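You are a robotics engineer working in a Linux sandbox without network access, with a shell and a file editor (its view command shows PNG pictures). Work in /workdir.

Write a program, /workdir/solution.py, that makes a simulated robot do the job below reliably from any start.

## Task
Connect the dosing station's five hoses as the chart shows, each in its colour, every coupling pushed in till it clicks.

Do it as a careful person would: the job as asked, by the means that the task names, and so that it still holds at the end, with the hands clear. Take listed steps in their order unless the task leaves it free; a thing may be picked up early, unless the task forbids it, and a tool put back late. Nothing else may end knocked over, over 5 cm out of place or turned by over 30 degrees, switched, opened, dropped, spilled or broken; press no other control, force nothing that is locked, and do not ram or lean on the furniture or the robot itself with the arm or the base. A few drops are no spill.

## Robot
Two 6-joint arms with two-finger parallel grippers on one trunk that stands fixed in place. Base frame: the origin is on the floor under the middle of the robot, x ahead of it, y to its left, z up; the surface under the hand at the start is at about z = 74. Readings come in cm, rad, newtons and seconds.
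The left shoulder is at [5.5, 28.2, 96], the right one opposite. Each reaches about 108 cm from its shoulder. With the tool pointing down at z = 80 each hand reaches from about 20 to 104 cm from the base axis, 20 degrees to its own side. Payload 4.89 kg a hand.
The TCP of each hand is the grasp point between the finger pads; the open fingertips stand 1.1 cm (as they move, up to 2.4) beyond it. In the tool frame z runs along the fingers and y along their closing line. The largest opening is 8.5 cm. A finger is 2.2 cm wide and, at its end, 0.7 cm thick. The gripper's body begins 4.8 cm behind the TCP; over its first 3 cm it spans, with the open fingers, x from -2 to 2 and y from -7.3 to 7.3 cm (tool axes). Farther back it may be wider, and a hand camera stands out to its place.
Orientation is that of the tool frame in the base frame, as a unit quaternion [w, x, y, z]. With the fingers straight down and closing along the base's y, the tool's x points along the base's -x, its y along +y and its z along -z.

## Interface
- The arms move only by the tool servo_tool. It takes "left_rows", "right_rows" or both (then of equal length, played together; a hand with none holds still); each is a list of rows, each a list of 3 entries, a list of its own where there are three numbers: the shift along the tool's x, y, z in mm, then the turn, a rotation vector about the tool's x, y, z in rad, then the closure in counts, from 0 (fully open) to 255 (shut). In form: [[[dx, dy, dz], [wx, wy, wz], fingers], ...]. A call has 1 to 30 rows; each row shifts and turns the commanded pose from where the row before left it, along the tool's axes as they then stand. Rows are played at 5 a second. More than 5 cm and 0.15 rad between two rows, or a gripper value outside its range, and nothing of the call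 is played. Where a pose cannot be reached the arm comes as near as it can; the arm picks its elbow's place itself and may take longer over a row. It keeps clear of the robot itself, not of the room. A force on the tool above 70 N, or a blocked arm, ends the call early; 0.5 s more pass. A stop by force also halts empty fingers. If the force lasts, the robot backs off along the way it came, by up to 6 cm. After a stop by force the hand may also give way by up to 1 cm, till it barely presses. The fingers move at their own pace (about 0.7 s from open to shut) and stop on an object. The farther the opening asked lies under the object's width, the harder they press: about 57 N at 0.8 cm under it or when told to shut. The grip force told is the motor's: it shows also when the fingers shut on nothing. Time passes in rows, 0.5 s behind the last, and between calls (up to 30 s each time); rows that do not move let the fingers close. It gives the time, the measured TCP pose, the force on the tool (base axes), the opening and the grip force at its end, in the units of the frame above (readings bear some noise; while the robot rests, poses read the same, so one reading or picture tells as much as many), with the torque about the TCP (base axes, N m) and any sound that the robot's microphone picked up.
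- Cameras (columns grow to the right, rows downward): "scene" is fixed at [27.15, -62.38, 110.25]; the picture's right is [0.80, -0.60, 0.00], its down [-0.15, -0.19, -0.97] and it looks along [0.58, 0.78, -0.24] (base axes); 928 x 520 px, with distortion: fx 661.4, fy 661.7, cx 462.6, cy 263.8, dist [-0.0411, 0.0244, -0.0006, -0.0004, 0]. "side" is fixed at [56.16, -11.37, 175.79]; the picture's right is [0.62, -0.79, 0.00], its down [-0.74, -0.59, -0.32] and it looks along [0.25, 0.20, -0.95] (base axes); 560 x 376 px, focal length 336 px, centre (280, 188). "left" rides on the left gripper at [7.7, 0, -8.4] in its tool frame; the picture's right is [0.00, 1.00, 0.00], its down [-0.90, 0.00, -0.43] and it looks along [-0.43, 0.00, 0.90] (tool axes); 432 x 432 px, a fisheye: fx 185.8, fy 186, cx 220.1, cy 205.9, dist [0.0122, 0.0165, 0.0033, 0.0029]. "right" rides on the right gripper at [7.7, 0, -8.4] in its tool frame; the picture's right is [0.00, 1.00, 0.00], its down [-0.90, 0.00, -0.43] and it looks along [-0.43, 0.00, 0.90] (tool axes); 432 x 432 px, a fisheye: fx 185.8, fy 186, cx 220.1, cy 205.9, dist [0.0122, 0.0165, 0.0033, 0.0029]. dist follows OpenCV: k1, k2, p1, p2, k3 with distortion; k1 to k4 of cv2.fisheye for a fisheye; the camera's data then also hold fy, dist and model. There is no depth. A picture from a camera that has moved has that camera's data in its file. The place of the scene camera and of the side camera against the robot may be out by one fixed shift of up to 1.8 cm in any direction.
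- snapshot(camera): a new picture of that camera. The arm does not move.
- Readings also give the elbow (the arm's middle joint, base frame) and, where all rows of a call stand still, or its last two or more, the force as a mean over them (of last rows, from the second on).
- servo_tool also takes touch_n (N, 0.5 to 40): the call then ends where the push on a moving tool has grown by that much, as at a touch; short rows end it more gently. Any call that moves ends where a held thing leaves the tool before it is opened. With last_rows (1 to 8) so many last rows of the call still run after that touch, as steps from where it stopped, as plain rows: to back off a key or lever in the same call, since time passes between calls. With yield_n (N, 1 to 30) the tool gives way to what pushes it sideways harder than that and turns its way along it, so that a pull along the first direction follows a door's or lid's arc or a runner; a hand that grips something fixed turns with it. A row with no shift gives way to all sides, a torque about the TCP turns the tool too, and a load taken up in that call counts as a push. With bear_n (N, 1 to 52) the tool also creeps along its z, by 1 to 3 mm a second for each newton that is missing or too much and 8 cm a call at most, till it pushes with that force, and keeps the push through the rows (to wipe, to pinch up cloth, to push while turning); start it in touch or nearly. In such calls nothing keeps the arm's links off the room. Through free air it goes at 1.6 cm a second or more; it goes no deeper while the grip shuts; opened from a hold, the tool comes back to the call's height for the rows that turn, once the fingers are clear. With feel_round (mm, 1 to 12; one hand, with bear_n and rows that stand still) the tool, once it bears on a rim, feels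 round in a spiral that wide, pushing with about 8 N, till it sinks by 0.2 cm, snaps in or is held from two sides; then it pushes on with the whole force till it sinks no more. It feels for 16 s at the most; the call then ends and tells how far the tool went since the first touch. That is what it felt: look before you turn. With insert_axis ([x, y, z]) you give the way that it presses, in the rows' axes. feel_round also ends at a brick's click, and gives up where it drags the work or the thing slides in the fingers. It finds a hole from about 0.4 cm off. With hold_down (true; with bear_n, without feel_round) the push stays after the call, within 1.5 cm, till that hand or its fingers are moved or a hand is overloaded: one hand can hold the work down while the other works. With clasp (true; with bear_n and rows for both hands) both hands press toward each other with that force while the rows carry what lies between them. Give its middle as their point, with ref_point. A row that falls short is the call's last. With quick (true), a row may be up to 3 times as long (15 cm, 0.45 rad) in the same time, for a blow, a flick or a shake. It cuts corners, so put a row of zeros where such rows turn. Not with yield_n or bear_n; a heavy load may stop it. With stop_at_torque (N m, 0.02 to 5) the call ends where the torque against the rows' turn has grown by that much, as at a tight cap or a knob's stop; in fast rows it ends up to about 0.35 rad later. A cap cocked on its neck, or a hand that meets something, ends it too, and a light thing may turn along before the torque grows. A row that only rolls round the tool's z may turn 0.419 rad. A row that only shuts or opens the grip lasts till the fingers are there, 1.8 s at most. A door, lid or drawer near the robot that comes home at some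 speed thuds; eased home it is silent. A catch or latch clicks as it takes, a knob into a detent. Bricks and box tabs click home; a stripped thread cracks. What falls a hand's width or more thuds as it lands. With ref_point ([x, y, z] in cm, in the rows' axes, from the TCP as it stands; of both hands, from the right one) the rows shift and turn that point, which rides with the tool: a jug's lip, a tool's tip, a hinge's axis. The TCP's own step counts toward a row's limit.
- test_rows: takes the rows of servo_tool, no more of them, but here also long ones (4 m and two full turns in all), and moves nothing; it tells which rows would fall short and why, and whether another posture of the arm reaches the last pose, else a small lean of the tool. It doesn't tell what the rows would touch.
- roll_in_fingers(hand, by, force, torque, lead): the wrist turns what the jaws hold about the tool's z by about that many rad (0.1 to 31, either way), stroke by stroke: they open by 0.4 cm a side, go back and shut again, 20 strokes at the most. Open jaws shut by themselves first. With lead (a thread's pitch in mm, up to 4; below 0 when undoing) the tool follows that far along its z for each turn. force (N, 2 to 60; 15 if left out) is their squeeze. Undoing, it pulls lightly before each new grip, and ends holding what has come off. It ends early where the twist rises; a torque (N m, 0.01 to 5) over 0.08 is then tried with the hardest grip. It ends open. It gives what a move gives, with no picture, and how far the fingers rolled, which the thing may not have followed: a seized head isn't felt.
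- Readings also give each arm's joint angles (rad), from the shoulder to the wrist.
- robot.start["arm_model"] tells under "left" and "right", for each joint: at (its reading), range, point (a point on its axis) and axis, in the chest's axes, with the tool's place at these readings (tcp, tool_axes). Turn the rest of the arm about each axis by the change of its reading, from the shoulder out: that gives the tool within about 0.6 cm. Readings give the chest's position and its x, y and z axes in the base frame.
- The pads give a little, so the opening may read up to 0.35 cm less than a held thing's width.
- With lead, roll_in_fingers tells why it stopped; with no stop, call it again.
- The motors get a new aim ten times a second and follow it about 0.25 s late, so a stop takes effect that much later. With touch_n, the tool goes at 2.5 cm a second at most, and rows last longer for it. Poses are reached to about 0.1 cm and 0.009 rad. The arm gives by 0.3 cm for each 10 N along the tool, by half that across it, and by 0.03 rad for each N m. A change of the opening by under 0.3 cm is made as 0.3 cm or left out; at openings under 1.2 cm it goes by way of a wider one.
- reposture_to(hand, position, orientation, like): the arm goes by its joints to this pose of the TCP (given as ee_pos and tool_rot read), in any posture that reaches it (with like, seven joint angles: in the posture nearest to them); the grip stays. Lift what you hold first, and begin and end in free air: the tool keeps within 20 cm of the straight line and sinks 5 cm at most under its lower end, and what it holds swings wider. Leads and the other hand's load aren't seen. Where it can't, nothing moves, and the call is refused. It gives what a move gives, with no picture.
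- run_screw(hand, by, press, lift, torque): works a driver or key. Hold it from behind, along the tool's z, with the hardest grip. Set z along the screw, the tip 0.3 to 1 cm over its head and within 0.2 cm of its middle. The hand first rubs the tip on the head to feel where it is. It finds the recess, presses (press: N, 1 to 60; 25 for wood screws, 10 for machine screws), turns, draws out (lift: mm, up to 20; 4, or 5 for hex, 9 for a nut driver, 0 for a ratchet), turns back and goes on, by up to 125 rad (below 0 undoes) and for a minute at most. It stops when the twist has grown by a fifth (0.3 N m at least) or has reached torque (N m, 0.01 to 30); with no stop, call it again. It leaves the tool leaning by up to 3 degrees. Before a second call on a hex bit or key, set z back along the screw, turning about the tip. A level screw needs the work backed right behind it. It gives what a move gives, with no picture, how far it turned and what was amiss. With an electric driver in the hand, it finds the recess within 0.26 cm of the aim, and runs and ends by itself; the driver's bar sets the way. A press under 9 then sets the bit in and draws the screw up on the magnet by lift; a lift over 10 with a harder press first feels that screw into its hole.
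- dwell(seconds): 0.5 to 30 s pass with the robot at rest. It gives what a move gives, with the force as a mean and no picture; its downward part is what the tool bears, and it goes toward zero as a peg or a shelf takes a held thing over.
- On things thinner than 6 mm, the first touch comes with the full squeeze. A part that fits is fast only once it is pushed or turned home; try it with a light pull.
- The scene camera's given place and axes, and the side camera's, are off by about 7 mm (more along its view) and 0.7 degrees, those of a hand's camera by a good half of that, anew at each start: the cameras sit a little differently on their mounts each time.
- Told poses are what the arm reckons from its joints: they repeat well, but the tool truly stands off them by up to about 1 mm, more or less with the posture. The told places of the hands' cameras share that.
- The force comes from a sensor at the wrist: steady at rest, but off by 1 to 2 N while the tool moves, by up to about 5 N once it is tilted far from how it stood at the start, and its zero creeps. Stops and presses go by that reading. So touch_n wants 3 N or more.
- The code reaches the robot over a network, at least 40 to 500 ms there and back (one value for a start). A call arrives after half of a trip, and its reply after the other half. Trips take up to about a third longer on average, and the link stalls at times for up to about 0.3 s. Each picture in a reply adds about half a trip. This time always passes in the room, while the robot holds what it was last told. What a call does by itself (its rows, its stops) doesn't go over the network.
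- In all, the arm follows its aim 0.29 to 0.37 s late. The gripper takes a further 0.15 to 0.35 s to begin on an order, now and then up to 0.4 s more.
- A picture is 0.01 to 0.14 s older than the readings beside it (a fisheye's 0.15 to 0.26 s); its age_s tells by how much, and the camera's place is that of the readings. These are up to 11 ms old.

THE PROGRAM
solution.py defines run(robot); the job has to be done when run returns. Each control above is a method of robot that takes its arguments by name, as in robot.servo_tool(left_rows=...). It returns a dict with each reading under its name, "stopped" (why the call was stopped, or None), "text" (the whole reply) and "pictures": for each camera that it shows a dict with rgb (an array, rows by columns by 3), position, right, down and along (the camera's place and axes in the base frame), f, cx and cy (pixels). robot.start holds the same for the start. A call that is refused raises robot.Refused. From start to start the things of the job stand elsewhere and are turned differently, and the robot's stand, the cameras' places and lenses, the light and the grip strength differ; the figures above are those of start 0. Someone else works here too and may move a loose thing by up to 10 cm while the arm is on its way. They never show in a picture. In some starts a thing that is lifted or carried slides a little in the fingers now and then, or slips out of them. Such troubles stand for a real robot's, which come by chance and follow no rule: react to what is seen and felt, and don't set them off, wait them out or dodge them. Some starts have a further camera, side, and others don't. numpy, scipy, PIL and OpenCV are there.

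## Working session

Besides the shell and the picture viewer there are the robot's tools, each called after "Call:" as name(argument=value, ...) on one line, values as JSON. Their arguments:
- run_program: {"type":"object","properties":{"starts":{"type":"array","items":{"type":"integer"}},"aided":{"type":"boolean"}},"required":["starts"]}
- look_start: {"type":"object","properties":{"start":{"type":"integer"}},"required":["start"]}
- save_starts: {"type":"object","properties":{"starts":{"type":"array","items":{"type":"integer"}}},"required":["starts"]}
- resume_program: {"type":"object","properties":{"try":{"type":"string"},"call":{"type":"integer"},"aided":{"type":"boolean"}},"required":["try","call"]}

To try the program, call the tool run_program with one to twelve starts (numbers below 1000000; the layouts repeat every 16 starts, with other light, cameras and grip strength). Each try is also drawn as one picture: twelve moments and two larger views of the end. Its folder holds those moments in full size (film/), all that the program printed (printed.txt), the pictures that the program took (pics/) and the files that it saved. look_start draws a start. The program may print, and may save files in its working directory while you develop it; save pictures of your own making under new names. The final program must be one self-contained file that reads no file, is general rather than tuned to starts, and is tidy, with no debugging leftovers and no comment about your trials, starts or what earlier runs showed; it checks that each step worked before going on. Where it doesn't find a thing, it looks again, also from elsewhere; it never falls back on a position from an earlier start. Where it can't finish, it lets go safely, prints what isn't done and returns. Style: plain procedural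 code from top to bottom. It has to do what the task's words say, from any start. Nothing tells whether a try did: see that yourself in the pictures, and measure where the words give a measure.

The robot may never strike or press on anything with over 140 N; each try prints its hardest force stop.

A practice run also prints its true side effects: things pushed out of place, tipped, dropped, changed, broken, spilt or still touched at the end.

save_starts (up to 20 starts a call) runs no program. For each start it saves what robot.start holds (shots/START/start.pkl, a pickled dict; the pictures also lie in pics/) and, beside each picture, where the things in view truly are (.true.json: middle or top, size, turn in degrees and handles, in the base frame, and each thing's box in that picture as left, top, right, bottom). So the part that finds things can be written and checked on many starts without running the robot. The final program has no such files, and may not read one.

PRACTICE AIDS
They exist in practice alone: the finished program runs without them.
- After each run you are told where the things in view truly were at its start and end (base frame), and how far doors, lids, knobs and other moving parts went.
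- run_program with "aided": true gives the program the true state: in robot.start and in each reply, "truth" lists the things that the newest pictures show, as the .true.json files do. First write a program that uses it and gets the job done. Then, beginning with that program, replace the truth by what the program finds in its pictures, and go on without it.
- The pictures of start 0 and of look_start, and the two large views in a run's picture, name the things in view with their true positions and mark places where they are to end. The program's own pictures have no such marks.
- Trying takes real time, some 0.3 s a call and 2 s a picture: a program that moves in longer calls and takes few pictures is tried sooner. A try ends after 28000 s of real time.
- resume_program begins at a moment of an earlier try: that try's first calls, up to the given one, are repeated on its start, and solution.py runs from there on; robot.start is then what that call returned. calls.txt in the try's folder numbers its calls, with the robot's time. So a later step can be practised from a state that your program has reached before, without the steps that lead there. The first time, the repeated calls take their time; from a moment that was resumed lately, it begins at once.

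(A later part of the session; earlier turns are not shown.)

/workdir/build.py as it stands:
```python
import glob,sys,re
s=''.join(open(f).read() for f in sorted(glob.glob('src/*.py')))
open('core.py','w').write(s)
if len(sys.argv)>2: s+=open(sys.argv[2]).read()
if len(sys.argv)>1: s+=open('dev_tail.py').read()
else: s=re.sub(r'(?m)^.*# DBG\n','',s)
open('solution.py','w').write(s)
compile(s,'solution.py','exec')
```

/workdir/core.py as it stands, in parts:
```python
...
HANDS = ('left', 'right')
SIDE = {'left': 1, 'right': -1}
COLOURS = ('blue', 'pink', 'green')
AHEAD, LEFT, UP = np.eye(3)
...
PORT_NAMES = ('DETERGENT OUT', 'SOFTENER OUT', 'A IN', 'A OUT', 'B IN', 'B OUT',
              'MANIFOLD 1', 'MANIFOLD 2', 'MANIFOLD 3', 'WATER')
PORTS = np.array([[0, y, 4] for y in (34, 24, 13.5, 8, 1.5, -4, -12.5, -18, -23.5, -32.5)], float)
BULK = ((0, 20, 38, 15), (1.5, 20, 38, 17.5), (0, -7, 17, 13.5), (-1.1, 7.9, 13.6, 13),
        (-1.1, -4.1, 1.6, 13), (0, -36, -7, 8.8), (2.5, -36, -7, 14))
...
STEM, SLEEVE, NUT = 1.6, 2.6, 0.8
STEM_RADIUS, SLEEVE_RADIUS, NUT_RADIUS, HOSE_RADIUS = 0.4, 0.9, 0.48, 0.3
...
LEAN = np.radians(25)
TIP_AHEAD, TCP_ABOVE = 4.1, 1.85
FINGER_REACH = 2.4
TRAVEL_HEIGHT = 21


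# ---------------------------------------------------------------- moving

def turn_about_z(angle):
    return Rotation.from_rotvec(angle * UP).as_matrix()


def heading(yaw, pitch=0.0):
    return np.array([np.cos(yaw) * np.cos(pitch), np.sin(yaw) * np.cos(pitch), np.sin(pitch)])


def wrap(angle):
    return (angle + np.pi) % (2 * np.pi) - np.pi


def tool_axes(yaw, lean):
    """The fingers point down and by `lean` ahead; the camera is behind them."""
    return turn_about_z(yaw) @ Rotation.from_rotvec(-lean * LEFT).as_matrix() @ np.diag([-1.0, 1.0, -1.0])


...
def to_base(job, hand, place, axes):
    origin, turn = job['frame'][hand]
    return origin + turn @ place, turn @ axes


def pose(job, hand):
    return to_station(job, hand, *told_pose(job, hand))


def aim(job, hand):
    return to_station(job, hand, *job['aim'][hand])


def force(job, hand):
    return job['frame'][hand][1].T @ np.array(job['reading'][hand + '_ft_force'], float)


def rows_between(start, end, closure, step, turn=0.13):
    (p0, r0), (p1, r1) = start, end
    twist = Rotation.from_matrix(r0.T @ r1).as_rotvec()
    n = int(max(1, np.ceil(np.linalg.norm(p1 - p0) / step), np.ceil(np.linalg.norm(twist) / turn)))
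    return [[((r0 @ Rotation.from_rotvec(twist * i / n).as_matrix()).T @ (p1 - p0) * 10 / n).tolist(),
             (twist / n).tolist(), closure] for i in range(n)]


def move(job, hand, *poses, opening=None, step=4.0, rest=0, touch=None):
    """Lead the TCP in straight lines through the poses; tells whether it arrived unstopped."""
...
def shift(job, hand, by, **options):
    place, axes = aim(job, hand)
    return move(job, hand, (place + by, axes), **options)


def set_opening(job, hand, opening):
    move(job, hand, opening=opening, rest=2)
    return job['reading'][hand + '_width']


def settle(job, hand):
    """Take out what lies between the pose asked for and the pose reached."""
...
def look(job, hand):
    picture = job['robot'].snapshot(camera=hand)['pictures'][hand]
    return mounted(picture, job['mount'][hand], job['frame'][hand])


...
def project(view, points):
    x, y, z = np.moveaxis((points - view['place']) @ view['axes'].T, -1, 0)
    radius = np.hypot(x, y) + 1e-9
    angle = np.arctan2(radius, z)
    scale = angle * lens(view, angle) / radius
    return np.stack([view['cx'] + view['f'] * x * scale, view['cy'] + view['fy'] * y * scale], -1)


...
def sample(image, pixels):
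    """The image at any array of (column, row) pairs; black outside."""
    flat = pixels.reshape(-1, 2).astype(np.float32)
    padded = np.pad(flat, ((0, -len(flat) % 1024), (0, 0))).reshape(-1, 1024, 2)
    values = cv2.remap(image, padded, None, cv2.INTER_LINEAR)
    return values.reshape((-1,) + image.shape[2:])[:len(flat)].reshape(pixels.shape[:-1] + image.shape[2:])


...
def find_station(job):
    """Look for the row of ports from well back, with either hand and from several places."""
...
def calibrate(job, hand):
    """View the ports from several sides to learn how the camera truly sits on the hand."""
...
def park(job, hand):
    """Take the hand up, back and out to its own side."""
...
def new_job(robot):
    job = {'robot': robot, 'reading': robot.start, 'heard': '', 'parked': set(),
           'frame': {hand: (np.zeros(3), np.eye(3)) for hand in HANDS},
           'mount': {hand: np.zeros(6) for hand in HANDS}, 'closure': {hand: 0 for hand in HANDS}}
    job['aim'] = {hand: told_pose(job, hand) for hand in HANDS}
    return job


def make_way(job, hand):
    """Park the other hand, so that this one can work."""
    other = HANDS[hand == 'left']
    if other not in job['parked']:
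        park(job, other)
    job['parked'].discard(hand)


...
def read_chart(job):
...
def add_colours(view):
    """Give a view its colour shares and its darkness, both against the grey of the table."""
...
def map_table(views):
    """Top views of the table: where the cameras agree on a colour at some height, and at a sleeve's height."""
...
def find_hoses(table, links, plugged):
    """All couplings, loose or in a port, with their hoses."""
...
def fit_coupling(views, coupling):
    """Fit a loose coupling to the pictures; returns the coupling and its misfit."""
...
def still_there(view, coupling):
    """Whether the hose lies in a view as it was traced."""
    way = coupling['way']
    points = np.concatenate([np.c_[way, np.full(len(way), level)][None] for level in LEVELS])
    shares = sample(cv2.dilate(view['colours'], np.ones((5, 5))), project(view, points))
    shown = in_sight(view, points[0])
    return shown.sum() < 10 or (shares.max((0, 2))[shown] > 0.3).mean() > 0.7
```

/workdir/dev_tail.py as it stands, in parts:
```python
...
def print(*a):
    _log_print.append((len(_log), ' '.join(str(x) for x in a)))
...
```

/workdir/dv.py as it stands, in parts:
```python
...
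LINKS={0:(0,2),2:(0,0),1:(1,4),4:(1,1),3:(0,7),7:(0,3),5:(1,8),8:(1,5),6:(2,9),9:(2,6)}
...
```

```bash
cd /workdir && cat > src/70_plan.py <<'E'


# ---------------------------------------------------------------- room for the hand

def gripper_points(opening):
    half = opening / 2
    outline = np.array([(1.1, half + 0.7, FINGER_REACH), (1.1, half + 1.4, -1), (1.8, half + 3.3, -1.7),
                        (1.8, 6.7, -7), (3.3, 3.3, -9.7), (3.3, 3.3, -22)])
    edge = np.concatenate([np.linspace(a, b, 4) for a, b in zip(outline, outline[1:])])
    housings = list(itertools.product((-5.6, 9.7), (-2.5, 2.5), (-8, -11.5)))
    return np.vstack([edge * (x, y, 1) for x in (-1, 1) for y in (-1, 0, 1)] + [housings])


def clearance(place, axes, points, plugged=()):
    """How far points of the tool stay from the station and the couplings in it."""
    front, right, left, top = np.array(BULK + tuple((-3.4, y - 1, y + 1, 5) for y in PORTS[list(plugged), 1])).T
    x, y, z = (place + points @ axes.T).T[..., None]
    return np.maximum.reduce([front - x, right - y, y - left, z - top]).min()


def discs(coupling):
    """A coupling and its half of the hose, from the tip on, as discs (x, y, radius) half a cm apart."""
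    behind = np.arange(0.25, STEM + SLEEVE + NUT, 0.5)
    radii = np.where((behind > STEM) & (behind < STEM + SLEEVE), SLEEVE_RADIUS, NUT_RADIUS)
    way = coupling['way'] if coupling['mate'] is None else coupling['way'][:len(coupling['way']) // 2 + 2]
    body = coupling['tip'][:2] - behind[:, None] * heading(coupling['yaw'])[:2]
    return np.vstack([np.c_[body, radii], np.c_[way, np.full(len(way), HOSE_RADIUS)]])


def clutter(couplings, own, free):
    """The discs of all that lies on the table, but for the stretch `free` of one coupling's own."""
    return np.vstack([np.delete(discs(c), free, 0) if c is own else discs(c) for c in couplings])


def room(obstacles, middle, yaw, length, width):
    """The gap between discs and a rectangle."""
    offsets = np.abs((obstacles[:, :2] - middle[:2]) @ turn_about_z(yaw)[:2, :2]) - [length / 2, width / 2]
    return (np.linalg.norm(offsets.clip(0), axis=1) + offsets.max(1).clip(None, 0) - obstacles[:, 2]).min()


def finger_room(obstacles, tip, yaw):
    """The gap that is left round the fingers when they stand astride a sleeve, and over its stem."""
    return min(room(obstacles, tip - 3.45 * heading(yaw), yaw, 2.5, NARROW + 1.4),
               room(obstacles, tip - 1.5 * heading(yaw), yaw, 2.0, 0.2) + 0.2)


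def sleeve_grasp(coupling):
    axes = tool_axes(coupling['yaw'], LEAN + coupling.get('pitch', 0))
    return coupling['tip'] - axes @ HELD_TIP, axes


def can_grasp(job, couplings, coupling):
    failures = sum(np.linalg.norm(coupling['tip'] - tip) < 1 for tip in job['failed'])
    return (failures < 2 and abs(wrap(coupling['yaw'])) < np.radians(105)
            and finger_room(clutter(couplings, coupling, np.s_[:16]), coupling['tip'], coupling['yaw']) > -0.1
            and clearance(*sleeve_grasp(coupling), gripper_points(WIDE), job['plugged']) > 0.4)


def choose_hand(job, poses):
    """The hand on whose side the poses lie, or else the other, if it reaches them all."""
    side = np.mean([to_base(job, 'left', *p)[0][1] for p in poses])
    for hand in HANDS if side > 0 else HANDS[::-1]:
        way = [job['aim'][hand]] + [to_base(job, hand, *p) for p in poses]
        rows = [row for a, b in zip(way, way[1:]) for row in rows_between(a, b, 0, 25, 0.8)]
        reply = job['robot'].test_rows(**{hand + '_rows': rows})
        print('test', hand, reply['text'][:300])  # DBG
        if 'short' not in reply['text']:
            return hand
    return None


# ---------------------------------------------------------------- what to do next

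def is_left_end(coupling):
    """Whether the hose, laid out as a U with both tips ahead, has this coupling on the left."""
    steps = np.diff(coupling['way'], axis=0)
    turning = wrap(np.diff(np.arctan2(steps[:, 1], steps[:, 0]))).sum()
    return turning - wrap(coupling['mate']['yaw']) + wrap(coupling['yaw']) > 0


def open_hoses(couplings, links):
    """The hoses that are still to be connected, each as a list of (loose coupling, its port)."""
    hoses = []
    taken = [c['port'] for c in couplings]
    for colour in range(len(COLOURS)):
        ports = [port for port in sorted(links) if links[port][0] == colour and port not in taken]
        loose = [c for c in couplings if c['colour'] == colour and c['port'] is None]
        if len(ports) == 1:
            hoses += [[(c, ports[0])] for c in loose]
            continue
        loose = sorted((c for c in loose if c['mate'] is not None), key=lambda c: -c['way'][:, 1].mean())
        free_links = [(port, links[port][1]) for port in ports if links[port][1] in ports and port < links[port][1]]
        while loose:
            coupling = loose.pop(0)
            mate = coupling['mate']
            loose = [c for c in loose if c is not mate]
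            if mate['port'] is not None and coupling['sureness'] > 6:
                hoses.append([(coupling, links[mate['port']][1])])
            elif mate['port'] is None and free_links:
                hoses.append(list(zip((coupling, mate) if is_left_end(coupling) else (mate, coupling), free_links.pop(0))))
    return hoses


def laid_hose(port, other):
    """The discs of a hose as it will lie between two ports."""
    x = np.array([0, -12, -17, -19, -17, -12, 0])
    y = PORTS[port, 1] + (PORTS[other, 1] - PORTS[port, 1]) * np.array([0, 0, 0.15, 0.5, 0.85, 1, 1])
    along = np.linspace(0, 6, 120)
    return np.c_[np.interp(along, range(7), x), np.interp(along, range(7), y), np.full(120, HOSE_RADIUS)]


def hindrance(first, second):
    """How much it hinders to connect one hose before another."""
    laid = laid_hose(first[0][1], first[-1][1])
    lying = np.vstack([discs(c) for c, _ in second])
    return (sum(np.clip(1 - finger_room(laid, c['tip'], c['yaw']) / 2, 0, 1) for c, _ in second)
            + 2 * sum(finger_room(lying, c['tip'], c['yaw']) < 0 for c, _ in first))


def next_coupling(job, couplings, links):
    """The coupling to go on with, and its port: a begun hose is finished first."""
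    hoses = open_hoses(couplings, links)
    if not hoses:
        return None, None
    begun = [hose for hose in hoses if len(hose) == 1]
    if begun:
        return max((hose[0] for hose in begun), key=lambda end: can_grasp(job, couplings, end[0]))
    costs = [[hindrance(first, second) for second in hoses] for first in hoses]
    blocked = [sum(not can_grasp(job, couplings, c) for c, _ in hose) for hose in hoses]
    order = min(itertools.permutations(range(len(hoses))), key=lambda order: (
        0.3 * blocked[order[0]] ** 2 + sum(costs[a][b] for a, b in itertools.combinations(order, 2))))
    return min(hoses[order[0]], key=lambda end: (
        not can_grasp(job, couplings, end[0]), np.linalg.norm(end[0]['tip'] - PORTS[end[1]])))
E
cat > src/80_act.py <<'E'


# ---------------------------------------------------------------- looking the table over

def port_is_empty(views, port):
    view = min(views, key=lambda view: abs(view['place'][1] - PORTS[port, 1]))
    return sample(view['dark'], project(view, PORTS[port])) > 0.9


def survey(job, links, back):
    """Picture the table from four places and find all couplings and hoses."""
    views = []
    for hand in sorted(HANDS, key=lambda hand: hand in job['parked']):
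        make_way(job, hand)
        stands = [(np.array([x - back, SIDE[hand] * y, z]), tool_axes(0, np.radians(lean)))
                  for x, y, z, lean in ((-9.2, 10, 22.8, -6), (-14, 29, 23.9, 2))]
        for stand in stands[::-1] if views else stands:
            move(job, hand, stand, opening=8.5, rest=2)
            views.append(add_colours(look(job, hand)))
    print('ports', [round(float(sample(v['dark'], project(v, PORTS[p]))), 1) for p in range(10) for v in [min(views, key=lambda view: abs(view['place'][1] - PORTS[p, 1]))]], sorted(job['plugged']))  # DBG
    return find_hoses(map_table(views), links, job['plugged'])


# ---------------------------------------------------------------- taking a coupling

def raised(stand, height):
    return np.r_[stand[0][:2], height], stand[1]


def let_go(job, hand, opening):
    """Open the fingers and take the hand up."""
    set_opening(job, hand, opening)
    move(job, hand, raised(aim(job, hand), TRAVEL_HEIGHT))


def lower(job, hand, stand):
    """Come down the last stretch gently, and back off whatever is touched; tells how far short the hand stays."""
    move(job, hand, raised(stand, stand[0][2] + 2.0), rest=1)
    if not move(job, hand, stand, touch=6, step=0.5, rest=1):
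        move(job, hand, raised(stand, max(pose(job, hand)[0][2], stand[0][2]) + 0.1), rest=1)
    return pose(job, hand)[0][2] - stand[0][2]


def pick(job, hand, couplings, coupling):
    """Look at a coupling from close by and take it by the sleeve; tells where its tip is in the hand."""
    grasp = sleeve_grasp(coupling)
    views = []
    for way in ([raised(grasp, TRAVEL_HEIGHT), raised(grasp, 15.5)], [raised(grasp, 8)]):
        move(job, hand, *way, opening=WIDE, rest=2)
        views.append(add_colours(look(job, hand)))
        if not still_there(views[-1], coupling):
            print('moved')  # DBG
            return None
    seen, misfit = fit_coupling(views, coupling)
    print('fit', (seen['tip'] - coupling['tip']).round(2), seen['tip'].round(2), np.degrees([seen['yaw'], seen['yaw'] - coupling['yaw'], seen['pitch']]).round(1), round(misfit, 2))  # DBG
    if misfit > 0.27 or np.linalg.norm(seen['tip'] - coupling['tip']) > 1.6:
        return None
    if seen['tip'][2] < SLEEVE_RADIUS + 0.25 and abs(seen['pitch']) < 0.08:
        seen.update(tip=np.r_[seen['tip'][:2], SLEEVE_RADIUS], pitch=0.0)
    grasp = sleeve_grasp(seen)
    if clearance(*grasp, gripper_points(WIDE), job['plugged']) < 0.1:
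        return None
    tight = finger_room(clutter(couplings, coupling, np.s_[:16]), seen['tip'], seen['yaw']) < 0.4
    move(job, hand, raised(grasp, 5.5), opening=NARROW if tight else WIDE)
    short = lower(job, hand, grasp)
    print('short', round(short, 2), tight)  # DBG
    if short > 0.4:
        return None
    width = set_opening(job, hand, 0)
    print('width', width)  # DBG
    if abs(width - 2 * SLEEVE_RADIUS) > 0.25:
        return None
    place, axes = pose(job, hand)
    look(job, hand)  # DBG
    return axes.T @ (seen['tip'] - place) * [1, 0, 1]


def carry(job, hand, goal):
    """Lift the held coupling and take it to a pose, well clear of the station."""
    start = aim(job, hand)
    points = np.vstack([gripper_points(2 * SLEEVE_RADIUS), HELD_TIP + 0.4 * HELD_AXIS])
    lifted = np.r_[start[0][0] - 1.0, start[0][1], CARRY_HEIGHT], start[1]
    twist = Rotation.from_matrix(goal[1] @ start[1].T).as_rotvec()
    for back in (0, 3, 6, 9):
        ends = [(place - back * AHEAD, axes) for place, axes in (lifted, goal)]
        if all(clearance(ends[0][0] + part * (ends[1][0] - ends[0][0]), Rotation.from_rotvec(part * twist).as_matrix() @ start[1],
                         points, job['plugged']) > 0.8 for part in np.linspace(0, 1, 12)):
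            break
    return move(job, hand, *([lifted] + ends + [goal] if back else [lifted, goal]), step=2.0, rest=2)


def put_down(job, hand):
    """Lay the held coupling on the table, well before the station."""
    place, axes = aim(job, hand)
    back = np.r_[min(place[0], -13), place[1:]], axes
    move(job, hand, back, step=2.0)
    lower(job, hand, raised(back, TCP_ABOVE + SLEEVE_RADIUS + 0.5))
    let_go(job, hand, WIDE)


# ---------------------------------------------------------------- plugging it in

def port_pose(port, tip_in_hand, depth):
    axes = tool_axes(0, LEAN)
    return PORTS[port] + depth * AHEAD - axes @ tip_in_hand, axes


def plug(job, hand, port, tip_in_hand):
    """Feel the stem into a port and push till the coupling clicks."""
    def tip_depth():
        place, axes = pose(job, hand)
        return (place + axes @ tip_in_hand)[0]

    offsets = [np.zeros(3)] + [0.25 * np.array([0, np.sin(a), np.cos(a)]) for a in np.radians([0, 180, 60, 240, 120, 300])]
    for offset in offsets:
        place, axes = port_pose(port, tip_in_hand, -0.6)
        move(job, hand, (place + offset, axes), rest=2)
        settle(job, hand)
        look(job, hand)  # DBG
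        zero = force(job, hand)
        shift(job, hand, 1.4 * AHEAD, touch=14, step=0.15, rest=1)
        print('probe', offset.round(2), round(tip_depth(), 2), (force(job, hand) - zero).round(1))  # DBG
        if tip_depth() > 0.45:
            break
    else:
        shift(job, hand, -1.5 * AHEAD)
        return False
    while 'snap' not in job['heard'] and zero[0] - force(job, hand)[0] < 55 and tip_depth() < STEM + 1.0:
        shift(job, hand, 0.22 * AHEAD, rest=1)
        print('push', round(tip_depth(), 2), (force(job, hand) - zero).round(1), job['heard'])  # DBG
    clicked = 'snap' in job['heard']
    shift(job, hand, (force(job, hand) - zero)[0] * 0.015 * AHEAD, rest=1)
    print('eased', round(tip_depth(), 2), (force(job, hand) - zero).round(1))  # DBG
    if not clicked:
        shift(job, hand, -3 * AHEAD, step=0.5)
    return clicked


def connect(job, couplings, coupling, port):
    """One try at taking a coupling to its port; tells whether it clicked home."""
    grasp = sleeve_grasp(coupling)
    hand = choose_hand(job, [raised(grasp, TRAVEL_HEIGHT), grasp, port_pose(port, HELD_TIP, STEM + 1)])
    if hand is None:
        job['failed'].append(coupling['tip'])
        return False
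    make_way(job, hand)
    tip_in_hand = pick(job, hand, couplings, coupling)
    if tip_in_hand is None:
        job['failed'].append(coupling['tip'])
        let_go(job, hand, WIDE)
        return False
    carry(job, hand, raised(port_pose(port, tip_in_hand, -4.5), CARRY_HEIGHT))
    look(job, hand)  # DBG
    print('carried', job['reading'][hand + '_width'], tip_in_hand.round(2))  # DBG
    if abs(job['reading'][hand + '_width'] - 2 * SLEEVE_RADIUS) > 0.25:
        put_down(job, hand)
        return False
    move(job, hand, port_pose(port, tip_in_hand, -2.5), step=2.0, rest=2)
    look(job, hand)  # DBG
    if not plug(job, hand, port, tip_in_hand):
        put_down(job, hand)
        return False
    set_opening(job, hand, WIDE)
    place, axes = aim(job, hand)
    away = place - 5 * axes[:, 2], axes
    move(job, hand, away, raised(away, TRAVEL_HEIGHT))
    return True


# ---------------------------------------------------------------- freeing a coupling

def hose_grasp(job, couplings, coupling):
    """Where to pinch the hose: near its coupling, with room for the fingers."""
    own = discs(coupling)
    options = []
    for index in range(15, len(own) - 2):
        along = own[index - 2, :2] - own[index + 2, :2]
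        obstacles = clutter(couplings, coupling, np.s_[index - 4:index + 5])
        for yaw, lean in itertools.product(wrap(np.arctan2(along[1], along[0]) + np.array([0, np.pi])), (0, 0.25)):
            axes = tool_axes(yaw, lean)
            place = np.r_[own[index, :2], 0.12 + 1.1 * np.sin(lean)] - FINGER_REACH * axes[:, 2]
            gap = room(obstacles, own[index], yaw, 2.4, PINCH + 1.4)
            failures = sum(np.linalg.norm(place - tried) < 1.5 for tried in job['failed'])
            if abs(yaw) < np.radians(115) and clearance(place, axes, gripper_points(PINCH), job['plugged']) > 0.7:
                options.append((0.5 * index + 15 * max(0, 0.4 - gap) + 8 * lean + 8 * failures, len(options), (place, axes)))
    return min(options)[2] if options else None


def clear_spot(job, couplings, coupling, port, grasp):
    """The hand's pose that lays a pinched hose's coupling in the open, pointing at the station."""
    obstacles = clutter(couplings, coupling, np.s_[:])
    options = []
    for x, y, yaw in itertools.product(np.arange(-15, -5, 1.5), PORTS[port, 1] + np.arange(-15, 15.1, 1.5), (-0.6, -0.3, 0, 0.3, 0.6)):
        tip = np.array([x, y, SLEEVE_RADIUS])
        turn = turn_about_z(np.clip(wrap(yaw - coupling['yaw']), -1.7, 1.7))
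        place, axes = tip + turn @ (grasp[0] - coupling['tip']), turn @ grasp[1]
        gap = min(finger_room(obstacles, tip, yaw), 2.5)
        cost = (np.linalg.norm(tip - coupling['tip']) + 0.3 * abs(y - PORTS[port, 1]) + 4 * abs(yaw) - 8 * gap
                + 30 * (np.linalg.norm(tip - coupling['tip']) < 2.5) + 30 * (axes[1, 1] < -0.5))
        if clearance(place, axes, gripper_points(PINCH), job['plugged']) > 1:
            options.append((cost, len(options), (place, axes)))
    return min(options)[2] if options else (grasp[0] - 6 * AHEAD, grasp[1])


def free_coupling(job, couplings, coupling, port):
    """Draw a coupling that the fingers can't get at into the open by its hose."""
    grasp = hose_grasp(job, couplings, coupling)
    if grasp is None:
        return
    job['failed'].append(grasp[0])
    spot = clear_spot(job, couplings, coupling, port, grasp)
    drawn = grasp[0] + [-3, 0, 2.5], grasp[1]
    hand = choose_hand(job, [raised(grasp, TRAVEL_HEIGHT), grasp, spot])
    print('free', hand, grasp[0].round(1), spot[0].round(1), np.degrees(Rotation.from_matrix(spot[1] @ grasp[1].T).as_rotvec()[2]).round())  # DBG
    if hand is None:
        return
    make_way(job, hand)
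    move(job, hand, raised(grasp, TRAVEL_HEIGHT), raised(grasp, 12), opening=PINCH, rest=2)
    if still_there(add_colours(look(job, hand)), coupling) and lower(job, hand, grasp) < 0.4:
        width = set_opening(job, hand, 0.2)
        print('pinched', width)  # DBG
        if width < 1.0:
            move(job, hand, drawn, raised(spot, drawn[0][2]), raised(spot, grasp[0][2] + 0.8), step=1.5, rest=1)
            look(job, hand)  # DBG
    let_go(job, hand, PINCH)


# ---------------------------------------------------------------- the job

def connect_all(job, links):
    idle = 0
    for _ in range(ROUNDS):
        couplings = survey(job, links, back=3.0 * (idle % 3))
        if len(job['plugged']) == len(PORTS) or idle > 3:
            return
        coupling, port = next_coupling(job, couplings, links)
        print('seen', ' '.join('%s%s(%.0f,%.0f,%.0f d%.0f s%.0f%s)' % (COLOURS[c['colour']][0], '' if c['port'] is None else c['port'], *c['tip'][:2], np.degrees(c['yaw']), c['doubt'], c['sureness'], '' if c['mate'] else ' alone') for c in couplings))  # DBG
        idle = 0 if coupling else idle + 1
        if coupling is None:
            continue
        print('next', COLOURS[coupling['colour']], coupling['tip'].round(1), np.degrees(coupling['yaw']).round(), port, can_grasp(job, couplings, coupling))  # DBG
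        if not can_grasp(job, couplings, coupling):
            free_coupling(job, couplings, coupling, port)
        elif connect(job, couplings, coupling, port):
            job['plugged'].add(port)


def run(robot):
    job = new_job(robot)
    links = find_station(job) and all(calibrate(job, hand) for hand in HANDS) and read_chart(job)
    if links:
        connect_all(job, links)
    else:
        print('The station or its chart could not be made out.')
    for hand in HANDS:
        if hand not in job['parked']:
            park(job, hand)
    left = [name for port, name in enumerate(PORT_NAMES) if port not in job['plugged']]
    print('Not connected: ' + ', '.join(left) if left else 'All five hoses are connected.')
E
python3 - <<'E'
s=open('src/10_head.py').read()
s=s.replace("""TIP_AHEAD, TCP_ABOVE = 4.1, 1.85
FINGER_REACH = 2.4
TRAVEL_HEIGHT = 21
""","""TIP_AHEAD, TCP_ABOVE = 4.1, 1.85
HELD_AXIS = np.array([-np.cos(LEAN), 0, np.sin(LEAN)])
HELD_TIP = TIP_AHEAD * HELD_AXIS + TCP_ABOVE * np.array([np.sin(LEAN), 0, np.cos(LEAN)])
FINGER_REACH = 2.4
WIDE, NARROW, PINCH = 3.2, 2.6, 2.2
TRAVEL_HEIGHT, CARRY_HEIGHT = 21, 8.5
ROUNDS = 36
""")
open('src/10_head.py','w').write(s)
s=open('src/40_station.py').read()
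s=s.replace("'heard': '', 'parked': set(),","'heard': '', 'parked': set(), 'plugged': set(), 'failed': [],")
open('src/40_station.py','w').write(s)
E
cat > exp2.py <<'E'
ROUNDS = 3
E
python3 build.py dev exp2.py && cat > t2.py <<'E'
from dv import *
from core import *
import time
for d in sorted(glob.glob('runs/006*')):
    V=views(d)
    cs=find_hoses(map_table([add_colours(V[k]) for k in (7,8,18,19)]),LINKS,set())
    job={'failed':[],'plugged':set()}
    t=time.time()
    c,p=next_coupling(job,cs,LINKS)
    print(d,len(cs),[int(can_grasp(job,cs,c)) for c in cs],c['colour'],c['tip'].round(1),p,[[(round(c['tip'][1]),p) for c,p in h] for h in open_hoses(cs,LINKS)],round(time.time()-t,2))
    t=time.time();g=hose_grasp(job,cs,c);s=clear_spot(job,cs,c,p,g);print(g[0].round(1),s[0].round(1),round(time.time()-t,2))
print(tool_axes(0,LEAN)@HELD_TIP,tool_axes(0,LEAN)@HELD_AXIS,[round(clearance(*port_pose(p,HELD_TIP,STEM),gripper_points(WIDE)),2) for p in range(10)])
E
python3 t2.py
```

```text
runs/006_start1 10 [1, 0, 1, 1, 0, 1, 1, 1, 1, 1] 0 [-3.6  3.6  0.9] 3 [[(34, 0), (25, 2)], [(4, 3), (-6, 7)], [(25, 1), (17, 4)], [(-7, 5), (-16, 8)], [(-25, 6), (-34, 9)]] 0.02
[-11.1   3.    2.5] [-13.5   5.4   2.5] 0.17
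runs/006_start10 10 [1, 1, 1, 1, 1, 1, 1, 1, 1, 1] 0 [-11.   35.    0.9] 0 [[(35, 0), (26, 2)], [(6, 3), (-2, 7)], [(10, 1), (4, 4)], [(-2, 5), (-11, 8)], [(-22, 6), (-31, 9)]] 0.02
[-18.5  35.    2.5] [-21.   34.    2.5] 0.19
runs/006_start14 10 [1, 0, 0, 1, 1, 1, 1, 1, 1, 1] 1 [-10.3   4.    0.9] 4 [[(40, 0), (32, 2)], [(5, 3), (-7, 7)], [(11, 1), (4, 4)], [(-10, 5), (-17, 8)], [(-16, 6), (-24, 9)]] 0.02
[-17.6   2.2   2.5] [-19.5   1.7   2.5] 0.19
runs/006_start6 10 [1, 1, 1, 1, 1, 1, 1, 1, 1, 1] 1 [-13.  -20.9   0.9] 8 [[(33, 0), (25, 2)], [(6, 3), (-2, 7)], [(24, 1), (16, 4)], [(-16, 5), (-21, 8)], [(-21, 6), (-30, 9)]] 0.02
[-25.  -15.9   2.5] [-23.5 -22.    2.5] 0.18
runs/006_start7 10 [1, 1, 1, 1, 1, 1, 1, 0, 1, 1] 0 [-12.6  14.9   0.9] 2 [[(23, 0), (15, 2)], [(9, 3), (1, 7)], [(26, 1), (17, 4)], [(0, 5), (-9, 8)], [(-26, 6), (-34, 9)]] 0.02
[-19.5  17.9   2.5] [-18.   13.6   2.5] 0.18
runs/006_start8 10 [1, 1, 1, 1, 1, 0, 1, 0, 1, 1] 0 [-6.8 15.9  0.9] 3 [[(36, 0), (27, 2)], [(16, 3), (8, 7)], [(11, 1), (0, 4)], [(2, 5), (-7, 8)], [(-22, 6), (-31, 9)]] 0.02
[-24.6   8.1   2.5] [-26.9  18.1   2.5] 0.17
[ 4.1   0.   -1.85] [ 1.00000000e+00  0.00000000e+00 -5.11889661e-17] [np.float64(0.49), np.float64(0.49), np.float64(-0.61), np.float64(-0.61), np.float64(-0.61), np.float64(-0.61), np.float64(0.49), np.float64(0.49), np.float64(0.49), np.float64(0.49)]
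```

Call:
run_program(starts=[1,7,8,14], aided=true)

```text
start 1: the program ran to its end; ended at 175 s after 136 calls; force stops 0; side effects: none; picture: runs/007_start1/film.png
truly, at the start (base frame, cm): blue hose middle [50.3, 24.5, 74.4]; blue coupling middle [62.3, 29.8, 74.9], turned -86.0 degrees; blue coupling middle [62.9, 20.8, 74.9], turned -86.0 degrees; pink hose middle [62.8, 15.3, 74.4]; pink coupling middle [74.6, 21.3, 74.9], turned -85.0 degrees; pink coupling middle [75.5, 12.3, 74.9], turned -85.0 degrees; blue hose middle [61.5, -5.2, 74.4]; blue coupling middle [73.7, -0.8, 74.9], turned -88.0 degrees; blue coupling middle [74.0, -9.8, 74.9], turned -88.0 degrees; pink hose middle [52.2, -14.2, 74.4]; pink coupling middle [64.9, -10.8, 74.9], turned -95.0 degrees; pink coupling middle [64.1, -19.8, 74.9], turned -95.0 degrees; green hose middle [53.5, -34.1, 74.4]; green coupling middle [65.7, -29.2, 74.9], turned -88.0 degrees; green coupling middle [66.0, -38.2, 74.9], turned -88.0 degrees
truly, at the end (base frame, cm): blue hose middle [50.3, 24.5, 74.4]; blue coupling middle [62.3, 29.8, 74.9], turned -86.0 degrees; blue coupling middle [62.9, 21.0, 74.9], turned -85.0 degrees; pink hose middle [65.8, 16.1, 75.6]; pink coupling middle [79.0, 20.0, 78.0], turned -90.0 degrees; pink coupling middle [77.1, 11.2, 74.9], turned -91.0 degrees; blue hose middle [68.4, -8.8, 76.8]; blue coupling middle [79.0, 4.0, 78.0], turned -90.0 degrees; blue coupling middle [79.0, -22.0, 78.0], turned -90.0 degrees; pink hose middle [52.3, -14.3, 74.4]; pink coupling middle [65.0, -10.8, 74.9], turned -94.0 degrees; pink coupling middle [64.1, -19.8, 74.9], turned -95.0 degrees; green hose middle [53.5, -34.1, 74.4]; green coupling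 middle [65.7, -29.2, 74.9], turned -88.0 degrees; green coupling middle [66.0, -38.2, 74.9], turned -88.0 degrees
Not connected: DETERGENT OUT, A IN, B IN, B OUT, MANIFOLD 1, MANIFOLD 3, WATER | real s 181

start 7: the program ran to its end; ended at 226 s after 170 calls; force stops 0; side effects: none; picture: runs/007_start7/film.png
truly, at the start (base frame, cm): blue hose middle [65.1, 35.9, 74.6]; blue coupling middle [78.0, 35.4, 74.9], turned -114.0 degrees; blue coupling middle [74.9, 26.6, 74.9], turned -114.0 degrees; pink hose middle [73.8, 38.4, 74.4]; pink coupling middle [87.1, 37.7, 74.9], turned -112.0 degrees; pink coupling middle [83.1, 29.5, 74.9], turned -112.0 degrees; blue hose middle [71.2, 12.9, 74.6]; blue coupling middle [82.2, 19.6, 74.9], turned -79.0 degrees; blue coupling middle [84.2, 11.6, 74.9], turned -76.0 degrees; pink hose middle [63.0, 6.9, 74.4]; pink coupling middle [75.5, 10.9, 74.9], turned -92.0 degrees; pink coupling middle [75.1, 1.9, 74.9], turned -93.0 degrees; green hose middle [68.8, -13.1, 74.4]; green coupling middle [81.9, -14.3, 74.9], turned -115.0 degrees; green coupling middle [78.0, -22.5, 74.9], turned -115.0 degrees
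truly, at the end (base frame, cm): blue hose middle [73.8, 30.3, 75.5]; blue coupling middle [78.4, 45.8, 74.9], turned -39.0 degrees; blue coupling middle [89.0, 24.5, 78.0], turned -91.0 degrees; pink hose middle [73.8, 38.4, 74.4]; pink coupling middle [87.1, 37.8, 74.9], turned -112.0 degrees; pink coupling middle [83.1, 29.5, 74.9], turned -112.0 degrees; blue hose middle [71.2, 12.9, 74.6]; blue coupling middle [82.2, 19.6, 74.9], turned -79.0 degrees; blue coupling middle [84.2, 11.6, 74.9], turned -76.0 degrees; pink hose middle [63.0, 6.9, 74.4]; pink coupling middle [75.5, 10.9, 74.9], turned -92.0 degrees; pink coupling middle [75.1, 1.9, 74.9], turned -93.0 degrees; green hose middle [68.8, -13.1, 74.4]; green coupling middle [81.9, -14.3, 74.9], turned -115.0 degrees; green coupling middle [78.0, -22.5, 74.9], turned -115.0 degrees; book middle [38.0, -80.0, 83.5], turned -83.0 degrees
Not connected: DETERGENT OUT, SOFTENER OUT, A OUT, B IN, B OUT, MANIFOLD 1, MANIFOLD 2, MANIFOLD 3, WATER | real s 271

start 8: the program ran to its end; ended at 158 s after 99 calls; force stops 0; side effects: none; picture: runs/007_start8/film.png
truly, at the start (base frame, cm): blue hose middle [54.2, 44.8, 74.4]; blue coupling middle [67.1, 46.8, 74.9], turned -101.0 degrees; blue coupling middle [65.4, 37.9, 74.9], turned -101.0 degrees; pink hose middle [54.9, 17.3, 74.7]; pink coupling middle [67.4, 21.9, 74.9], turned -90.0 degrees; pink coupling middle [67.0, 11.9, 74.9], turned -94.0 degrees; blue hose middle [60.9, 17.1, 74.4]; blue coupling middle [70.5, 26.1, 74.9], turned -66.0 degrees; blue coupling middle [74.0, 17.8, 74.9], turned -68.0 degrees; pink hose middle [61.5, 8.7, 74.9]; pink coupling middle [73.0, 12.9, 74.9], turned -84.0 degrees; pink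 coupling middle [73.8, 3.9, 74.9], turned -84.0 degrees; green hose middle [49.2, -19.3, 74.4]; green coupling middle [60.2, -12.0, 74.9], turned -77.0 degrees; green coupling middle [62.3, -20.8, 74.9], turned -76.0 degrees
truly, at the end (base frame, cm): blue hose middle [54.2, 44.8, 74.4]; blue coupling middle [67.1, 46.8, 74.9], turned -101.0 degrees; blue coupling middle [65.4, 37.9, 74.9], turned -101.0 degrees; pink hose middle [59.3, 18.4, 75.0]; pink coupling middle [71.7, 15.7, 74.9], turned -118.0 degrees; pink coupling middle [69.0, 10.6, 74.9], turned -112.0 degrees; blue hose middle [65.8, 16.3, 75.1]; blue coupling middle [79.0, 19.0, 78.0], turned -90.0 degrees; blue coupling middle [76.8, 14.9, 74.9], turned -75.0 degrees; pink hose middle [62.2, 9.2, 74.9]; pink coupling middle [74.2, 12.3, 74.9], turned -88.0 degrees; pink coupling middle [73.8, 3.9, 74.9], turned -85.0 degrees; green hose middle [49.2, -19.3, 74.4]; green coupling middle [60.2, -12.0, 74.9], turned -77.0 degrees; green coupling middle [62.3, -20.8, 74.9], turned -76.0 degrees
Not connected: DETERGENT OUT, SOFTENER OUT, A IN, B IN, B OUT, MANIFOLD 1, MANIFOLD 2, MANIFOLD 3, WATER | real s 152

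start 14: the program ran to its end; ended at 218 s after 136 calls; force stops 0; side effects: none; picture: runs/007_start14/film.png
truly, at the start (base frame, cm): blue hose middle [71.6, 21.5, 74.4]; blue coupling middle [81.3, 30.3, 74.9], turned -68.0 degrees; blue coupling middle [84.7, 22.0, 74.9], turned -68.0 degrees; pink hose middle [64.5, -4.1, 74.8]; pink coupling middle [76.2, 2.1, 74.9], turned -79.0 degrees; pink coupling middle [77.0, -5.5, 74.9], turned -76.0 degrees; blue hose middle [65.3, -5.2, 74.6]; blue coupling middle [78.6, -3.0, 74.9], turned -103.0 degrees; blue coupling middle [75.4, -14.9, 74.9], turned -112.0 degrees; pink hose middle [66.5, -17.7, 74.4]; pink coupling middle [79.2, -17.8, 74.9], turned -112.0 degrees; pink coupling middle [77.1, -25.5, 74.9], turned -107.0 degrees; green hose middle [73.2, -25.2, 74.6]; green coupling middle [86.0, -24.0, 74.9], turned -106.0 degrees; green coupling middle [84.2, -32.8, 74.9], turned -105.0 degrees
truly, at the end (base frame, cm): blue hose middle [71.6, 21.5, 74.4]; blue coupling middle [81.3, 30.3, 74.9], turned -68.0 degrees; blue coupling middle [84.7, 22.0, 74.9], turned -68.0 degrees; pink hose middle [67.7, -2.9, 74.7]; pink coupling middle [80.1, 5.0, 74.9], turned -73.0 degrees; pink coupling middle [79.5, -8.2, 74.9], turned -89.0 degrees; blue hose middle [69.5, -2.7, 74.6]; blue coupling middle [82.7, -1.0, 74.9], turned -101.0 degrees; blue coupling middle [79.7, -11.8, 74.9], turned -114.0 degrees; pink hose middle [72.8, -18.2, 75.5]; pink coupling middle [89.0, -13.0, 78.0], turned -92.0 degrees; pink coupling middle [77.7, -31.0, 74.9], turned -107.0 degrees; green hose middle [72.5, -21.9, 74.6]; green coupling middle [83.9, -26.1, 74.9], turned -131.0 degrees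; green coupling middle [81.7, -31.2, 74.9], turned -118.0 degrees
Not connected: DETERGENT OUT, SOFTENER OUT, A IN, A OUT, B IN, MANIFOLD 1, MANIFOLD 2, MANIFOLD 3, WATER | real s 234
```

```bash
cd /workdir
cut -c1-200 runs/007_start1/trace.txt | head -40; for s in 7 8 14; do echo == $s; grep -v -E ' (push|ports|seen|search|test)' runs/007_start$s/trace.txt | cut -c1-160; done
```

```text
3 search 4.6036954 [79.  -3.5 74. ]
35 ports [0.9, 0.9, 0.8, 0.8, 0.7, 1.0, 1.0, 0.9, 1.0, 1.0] []
35 seen b(-4,4,7 d14 s28) b(-3,-6,0 d14 s28) b(-15,34,7 d14 s27) b(-14,25,7 d14 s27) p(-13,-16,0 d6 s27) p(-12,-7,-7 d5 s27) p(-2,16,7 d10 s27) p(-2,25,7 d10 s27) g(-12,-25,7 d5 s27) g(-11,-34,7 d6 s2
35 next blue [-3.6  3.6  0.9] 7.0 3 True
36 test left every row is in reach
40 fit [ 0.03 -0.17 -0.14] [-3.59  3.41  0.76] [ 2.5 -5.  -0.4] 0.14
43 short -0.04 False
44 width 1.8
47 carried 1.8 [-2.95 -0.    3.36]
52 probe [0. 0. 0.] 0.63 [-6.6 -1.7  0.3]
53 push 0.8 [-6.6 -0.5  0.7] 
54 push 1.04 [-7.  -1.9  1.5] 
55 push 1.13 [-12.   -2.1   1.6] 
56 push 1.17 [-15.6  -0.5   2.1] 
57 push 1.24 [-20.9   1.2   2.8] 
58 push 1.45 [-19.6  -0.3   2. ] 
59 push 1.68 [-17.5  -1.3   1. ] heard: snap
60 eased 1.73 [-10.1  -0.6   0.2]
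71 ports [0.9, 1.0, 0.7, 0.0, 0.6, 1.0, 1.0, 1.0, 1.0, 1.0] [3]
71 seen b3(2,8,0 d10 s28) b(-3,-7,-22 d11 s28) b(-15,34,7 d13 s26) b(-14,25,7 d13 s26) p(-13,-16,-7 d6 s27) p(-12,-7,0 d6 s27) p(-2,16,7 d10 s28) p(-2,25,0 d11 s28) g(-12,-25,7 d4 s28) g(-11,-34,7 d5 
71 next blue [-3.4 -7.1  0.9] -22.0 7 True
72 test right every row is in reach
76 fit [-0.21  0.2   0.05] [-3.63 -6.91  0.95] [-23.3  -0.8   0.2] 0.16
79 short 0.0 False
80 width 1.76
83 carried 1.76 [-2.93 -0.    3.42]
89 probe [0. 0. 0.] 0.64 [-7.7 -0.   1.4]
90 push 0.86 [-8.2 -0.3  1.5] 
91 push 0.91 [-14.5  -0.2   2.5] 
92 push 0.95 [-18.   -0.3   3. ] 
93 push 1.01 [-23.6  -0.8   4.6] 
94 push 1.1 [-26.8  -0.9   4.4] 
95 push 1.12 [-31.3  -0.5   4.7] 
96 push 1.53 [-28.9  -1.4   3.6] heard: snap
97 eased 1.52 [-15.9  -0.4   1. ]
108 ports [0.9, 1.0, 0.8, 0.0, 0.4, 1.0, 1.0, 0.0, 1.0, 1.0] [3, 7]
108 seen b3(2,8,0 d11 s28) b7(2,-18,0 d12 s28) b(-15,34,7 d13 s27) b(-14,25,7 d13 s27) p(-13,-16,0 d6 s27) p(-2,16,7 d10 s28) p(-2,25,0 d10 s28) p(-12,-7,0 d6 s27) g(-12,-25,7 d4 s28) g(-11,-34,7 d5 s
108 next pink [-2.4 24.8  0.9] 0.0 1 True
109 test left every row is in reach
113 fit [-0.39  0.56 -0.13] [-2.79 25.36  0.77] [ 4.5  4.5 -2.7] 0.2
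== 7
35 next blue [-12.6  14.9   0.9] -22.0 2 True
40 fit [-0.03 -0.09 -0.14] [-12.65  14.8    0.76] [-24.2  -1.7  -0.1] 0.15
43 short -0.01 False
44 width 1.79
47 carried 1.79 [-2.94 -0.    3.4 ]
52 probe [0. 0. 0.] 0.57 [-7.2  0.3  0.3]
59 eased 1.62 [-10.5  -1.    0.7]
70 next blue [-6.6 28.4  0.9] 30.0 0 True
76 fit [-0.39 -0.2   0.3 ] [-6.97 28.25  1.2 ] [28.9 -1.1  0.1] 0.15
79 short 0.09 False
80 width 1.79
83 carried 1.79 [-2.87  0.    3.48]
88 probe [0. 0. 0.] -0.15 [-0.4  0.5 -0.2]
92 probe [0.   0.   0.25] -0.15 [-1.4 -0.1  0.4]
95 probe [ 0.    0.   -0.25] -0.19 [-0.9 -0.1 -0.5]
98 probe [0.   0.22 0.13] -0.16 [-1.1  1.1  0.1]
101 probe [ 0.   -0.22 -0.13] -0.19 [-0.8 -0.4 -0.2]
104 probe [ 0.    0.22 -0.12] -0.17 [-1.   0.1 -0.4]
107 probe [ 0.   -0.22  0.13] -0.15 [-0.2  0.4 -0.1]
122 next blue [-9.9 36.5  0.9] 53.0 0 True
128 fit [-0.39 -0.41  0.02] [-10.33  36.09   0.92] [52.5 -0.  -8.3] 0.23
131 short 0.07 True
132 width 1.76
135 carried 1.76 [-2.83 -0.    3.44]
140 probe [0. 0. 0.] 0.16 [-0.5  0.6 -0.2]
144 probe [0.   0.   0.25] 0.25 [-1.5  0.3  0.1]
148 probe [ 0.    0.   -0.25] -0.48 [-1.9 -0.3 -0.6]
152 probe [0.   0.22 0.13] -0.45 [-1.5  0.   0.3]
155 probe [ 0.   -0.22 -0.13] 0.01 [-1.5  0.9  0.2]
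158 probe [ 0.    0.22 -0.12] -0.44 [-1.2  0.  -0.1]
162 probe [ 0.   -0.22  0.13] -0.44 [-1.9 -0.2  0.2]
170 Not connected: DETERGENT OUT, SOFTENER OUT, A OUT, B IN, B OUT, MANIFOLD 1, MANIFOLD 2, MANIFOLD 3, WATER
== 8
35 next blue [-7.  15.9  0.9] 22.0 3 True
40 fit [-0.12  0.13  0.02] [-7.14 16.04  0.92] [24.2  1.7 -0.7] 0.14
43 short -0.01 False
44 width 1.8
47 carried 1.8 [-2.95 -0.    3.41]
53 probe [0. 0. 0.] 0.47 [-10.3  -0.4   0.3]
61 eased 1.56 [-11.   -0.6  -0.5]
72 next blue [-0.7  4.4  0.9] 15.0 7 False
74 free right [-8.4  2.4  2.5] [-14.  -13.4   2.5] -15.0
90 next blue [-0.7  4.4  0.9] 15.0 7 False
91 free left [-10.    2.2   2.7] [-15.6 -13.1   2.7] -15.0
99 Not connected: DETERGENT OUT, SOFTENER OUT, A IN, B IN, B OUT, MANIFOLD 1, MANIFOLD 2, MANIFOLD 3, WATER
== 14
35 next pink [-10.5   4.    0.9] 15.0 4 True
41 fit [-0.05  0.07 -0.08] [-10.55   4.03   0.82] [14.7 -0.3 -2. ] 0.21
44 short 0.02 True
45 width 1.8
48 carried 1.8 [-2.93  0.    3.46]
53 probe [0. 0. 0.] 0.44 [-12.5   3.6   2.1]
57 probe [0.   0.   0.25] -0.11 [-0.9  0.1  0. ]
60 probe [ 0.    0.   -0.25] -0.09 [-1.2 -0.2 -0.2]
64 probe [0.   0.22 0.13] 0.35 [-10.9  -2.   -0.5]
67 probe [ 0.   -0.22 -0.13] -0.09 [-1.2 -0.2 -1. ]
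70 probe [ 0.    0.22 -0.12] 0.39 [-0.9  0.1  1. ]
74 probe [ 0.   -0.22  0.13] -0.09 [-0.6  0.4  0.2]
89 next pink [-8.4 -9.7  0.9] -22.0 5 True
94 fit [-0.08  0.22  0.1 ] [-8.5  -9.49  1.  ] [-21.8   0.7  -0.8] 0.2
97 short 0.12 False
98 width 1.8
101 carried 1.8 [-2.99 -0.    3.56]
107 probe [0. 0. 0.] 0.67 [-6.1 -2.9  0.1]
113 eased 1.39 [-8.5 -2.7  0.3]
124 next pink [-10.6 -21.7   0.9] -45.0 8 False
125 free right [-16.  -16.3   2.5] [-19.5 -26.5   2.5] 45.0
131 pinched 0.52
136 Not connected: DETERGENT OUT, SOFTENER OUT, A IN, A OUT, B IN, MANIFOLD 1, MANIFOLD 2, MANIFOLD 3, WATER
```

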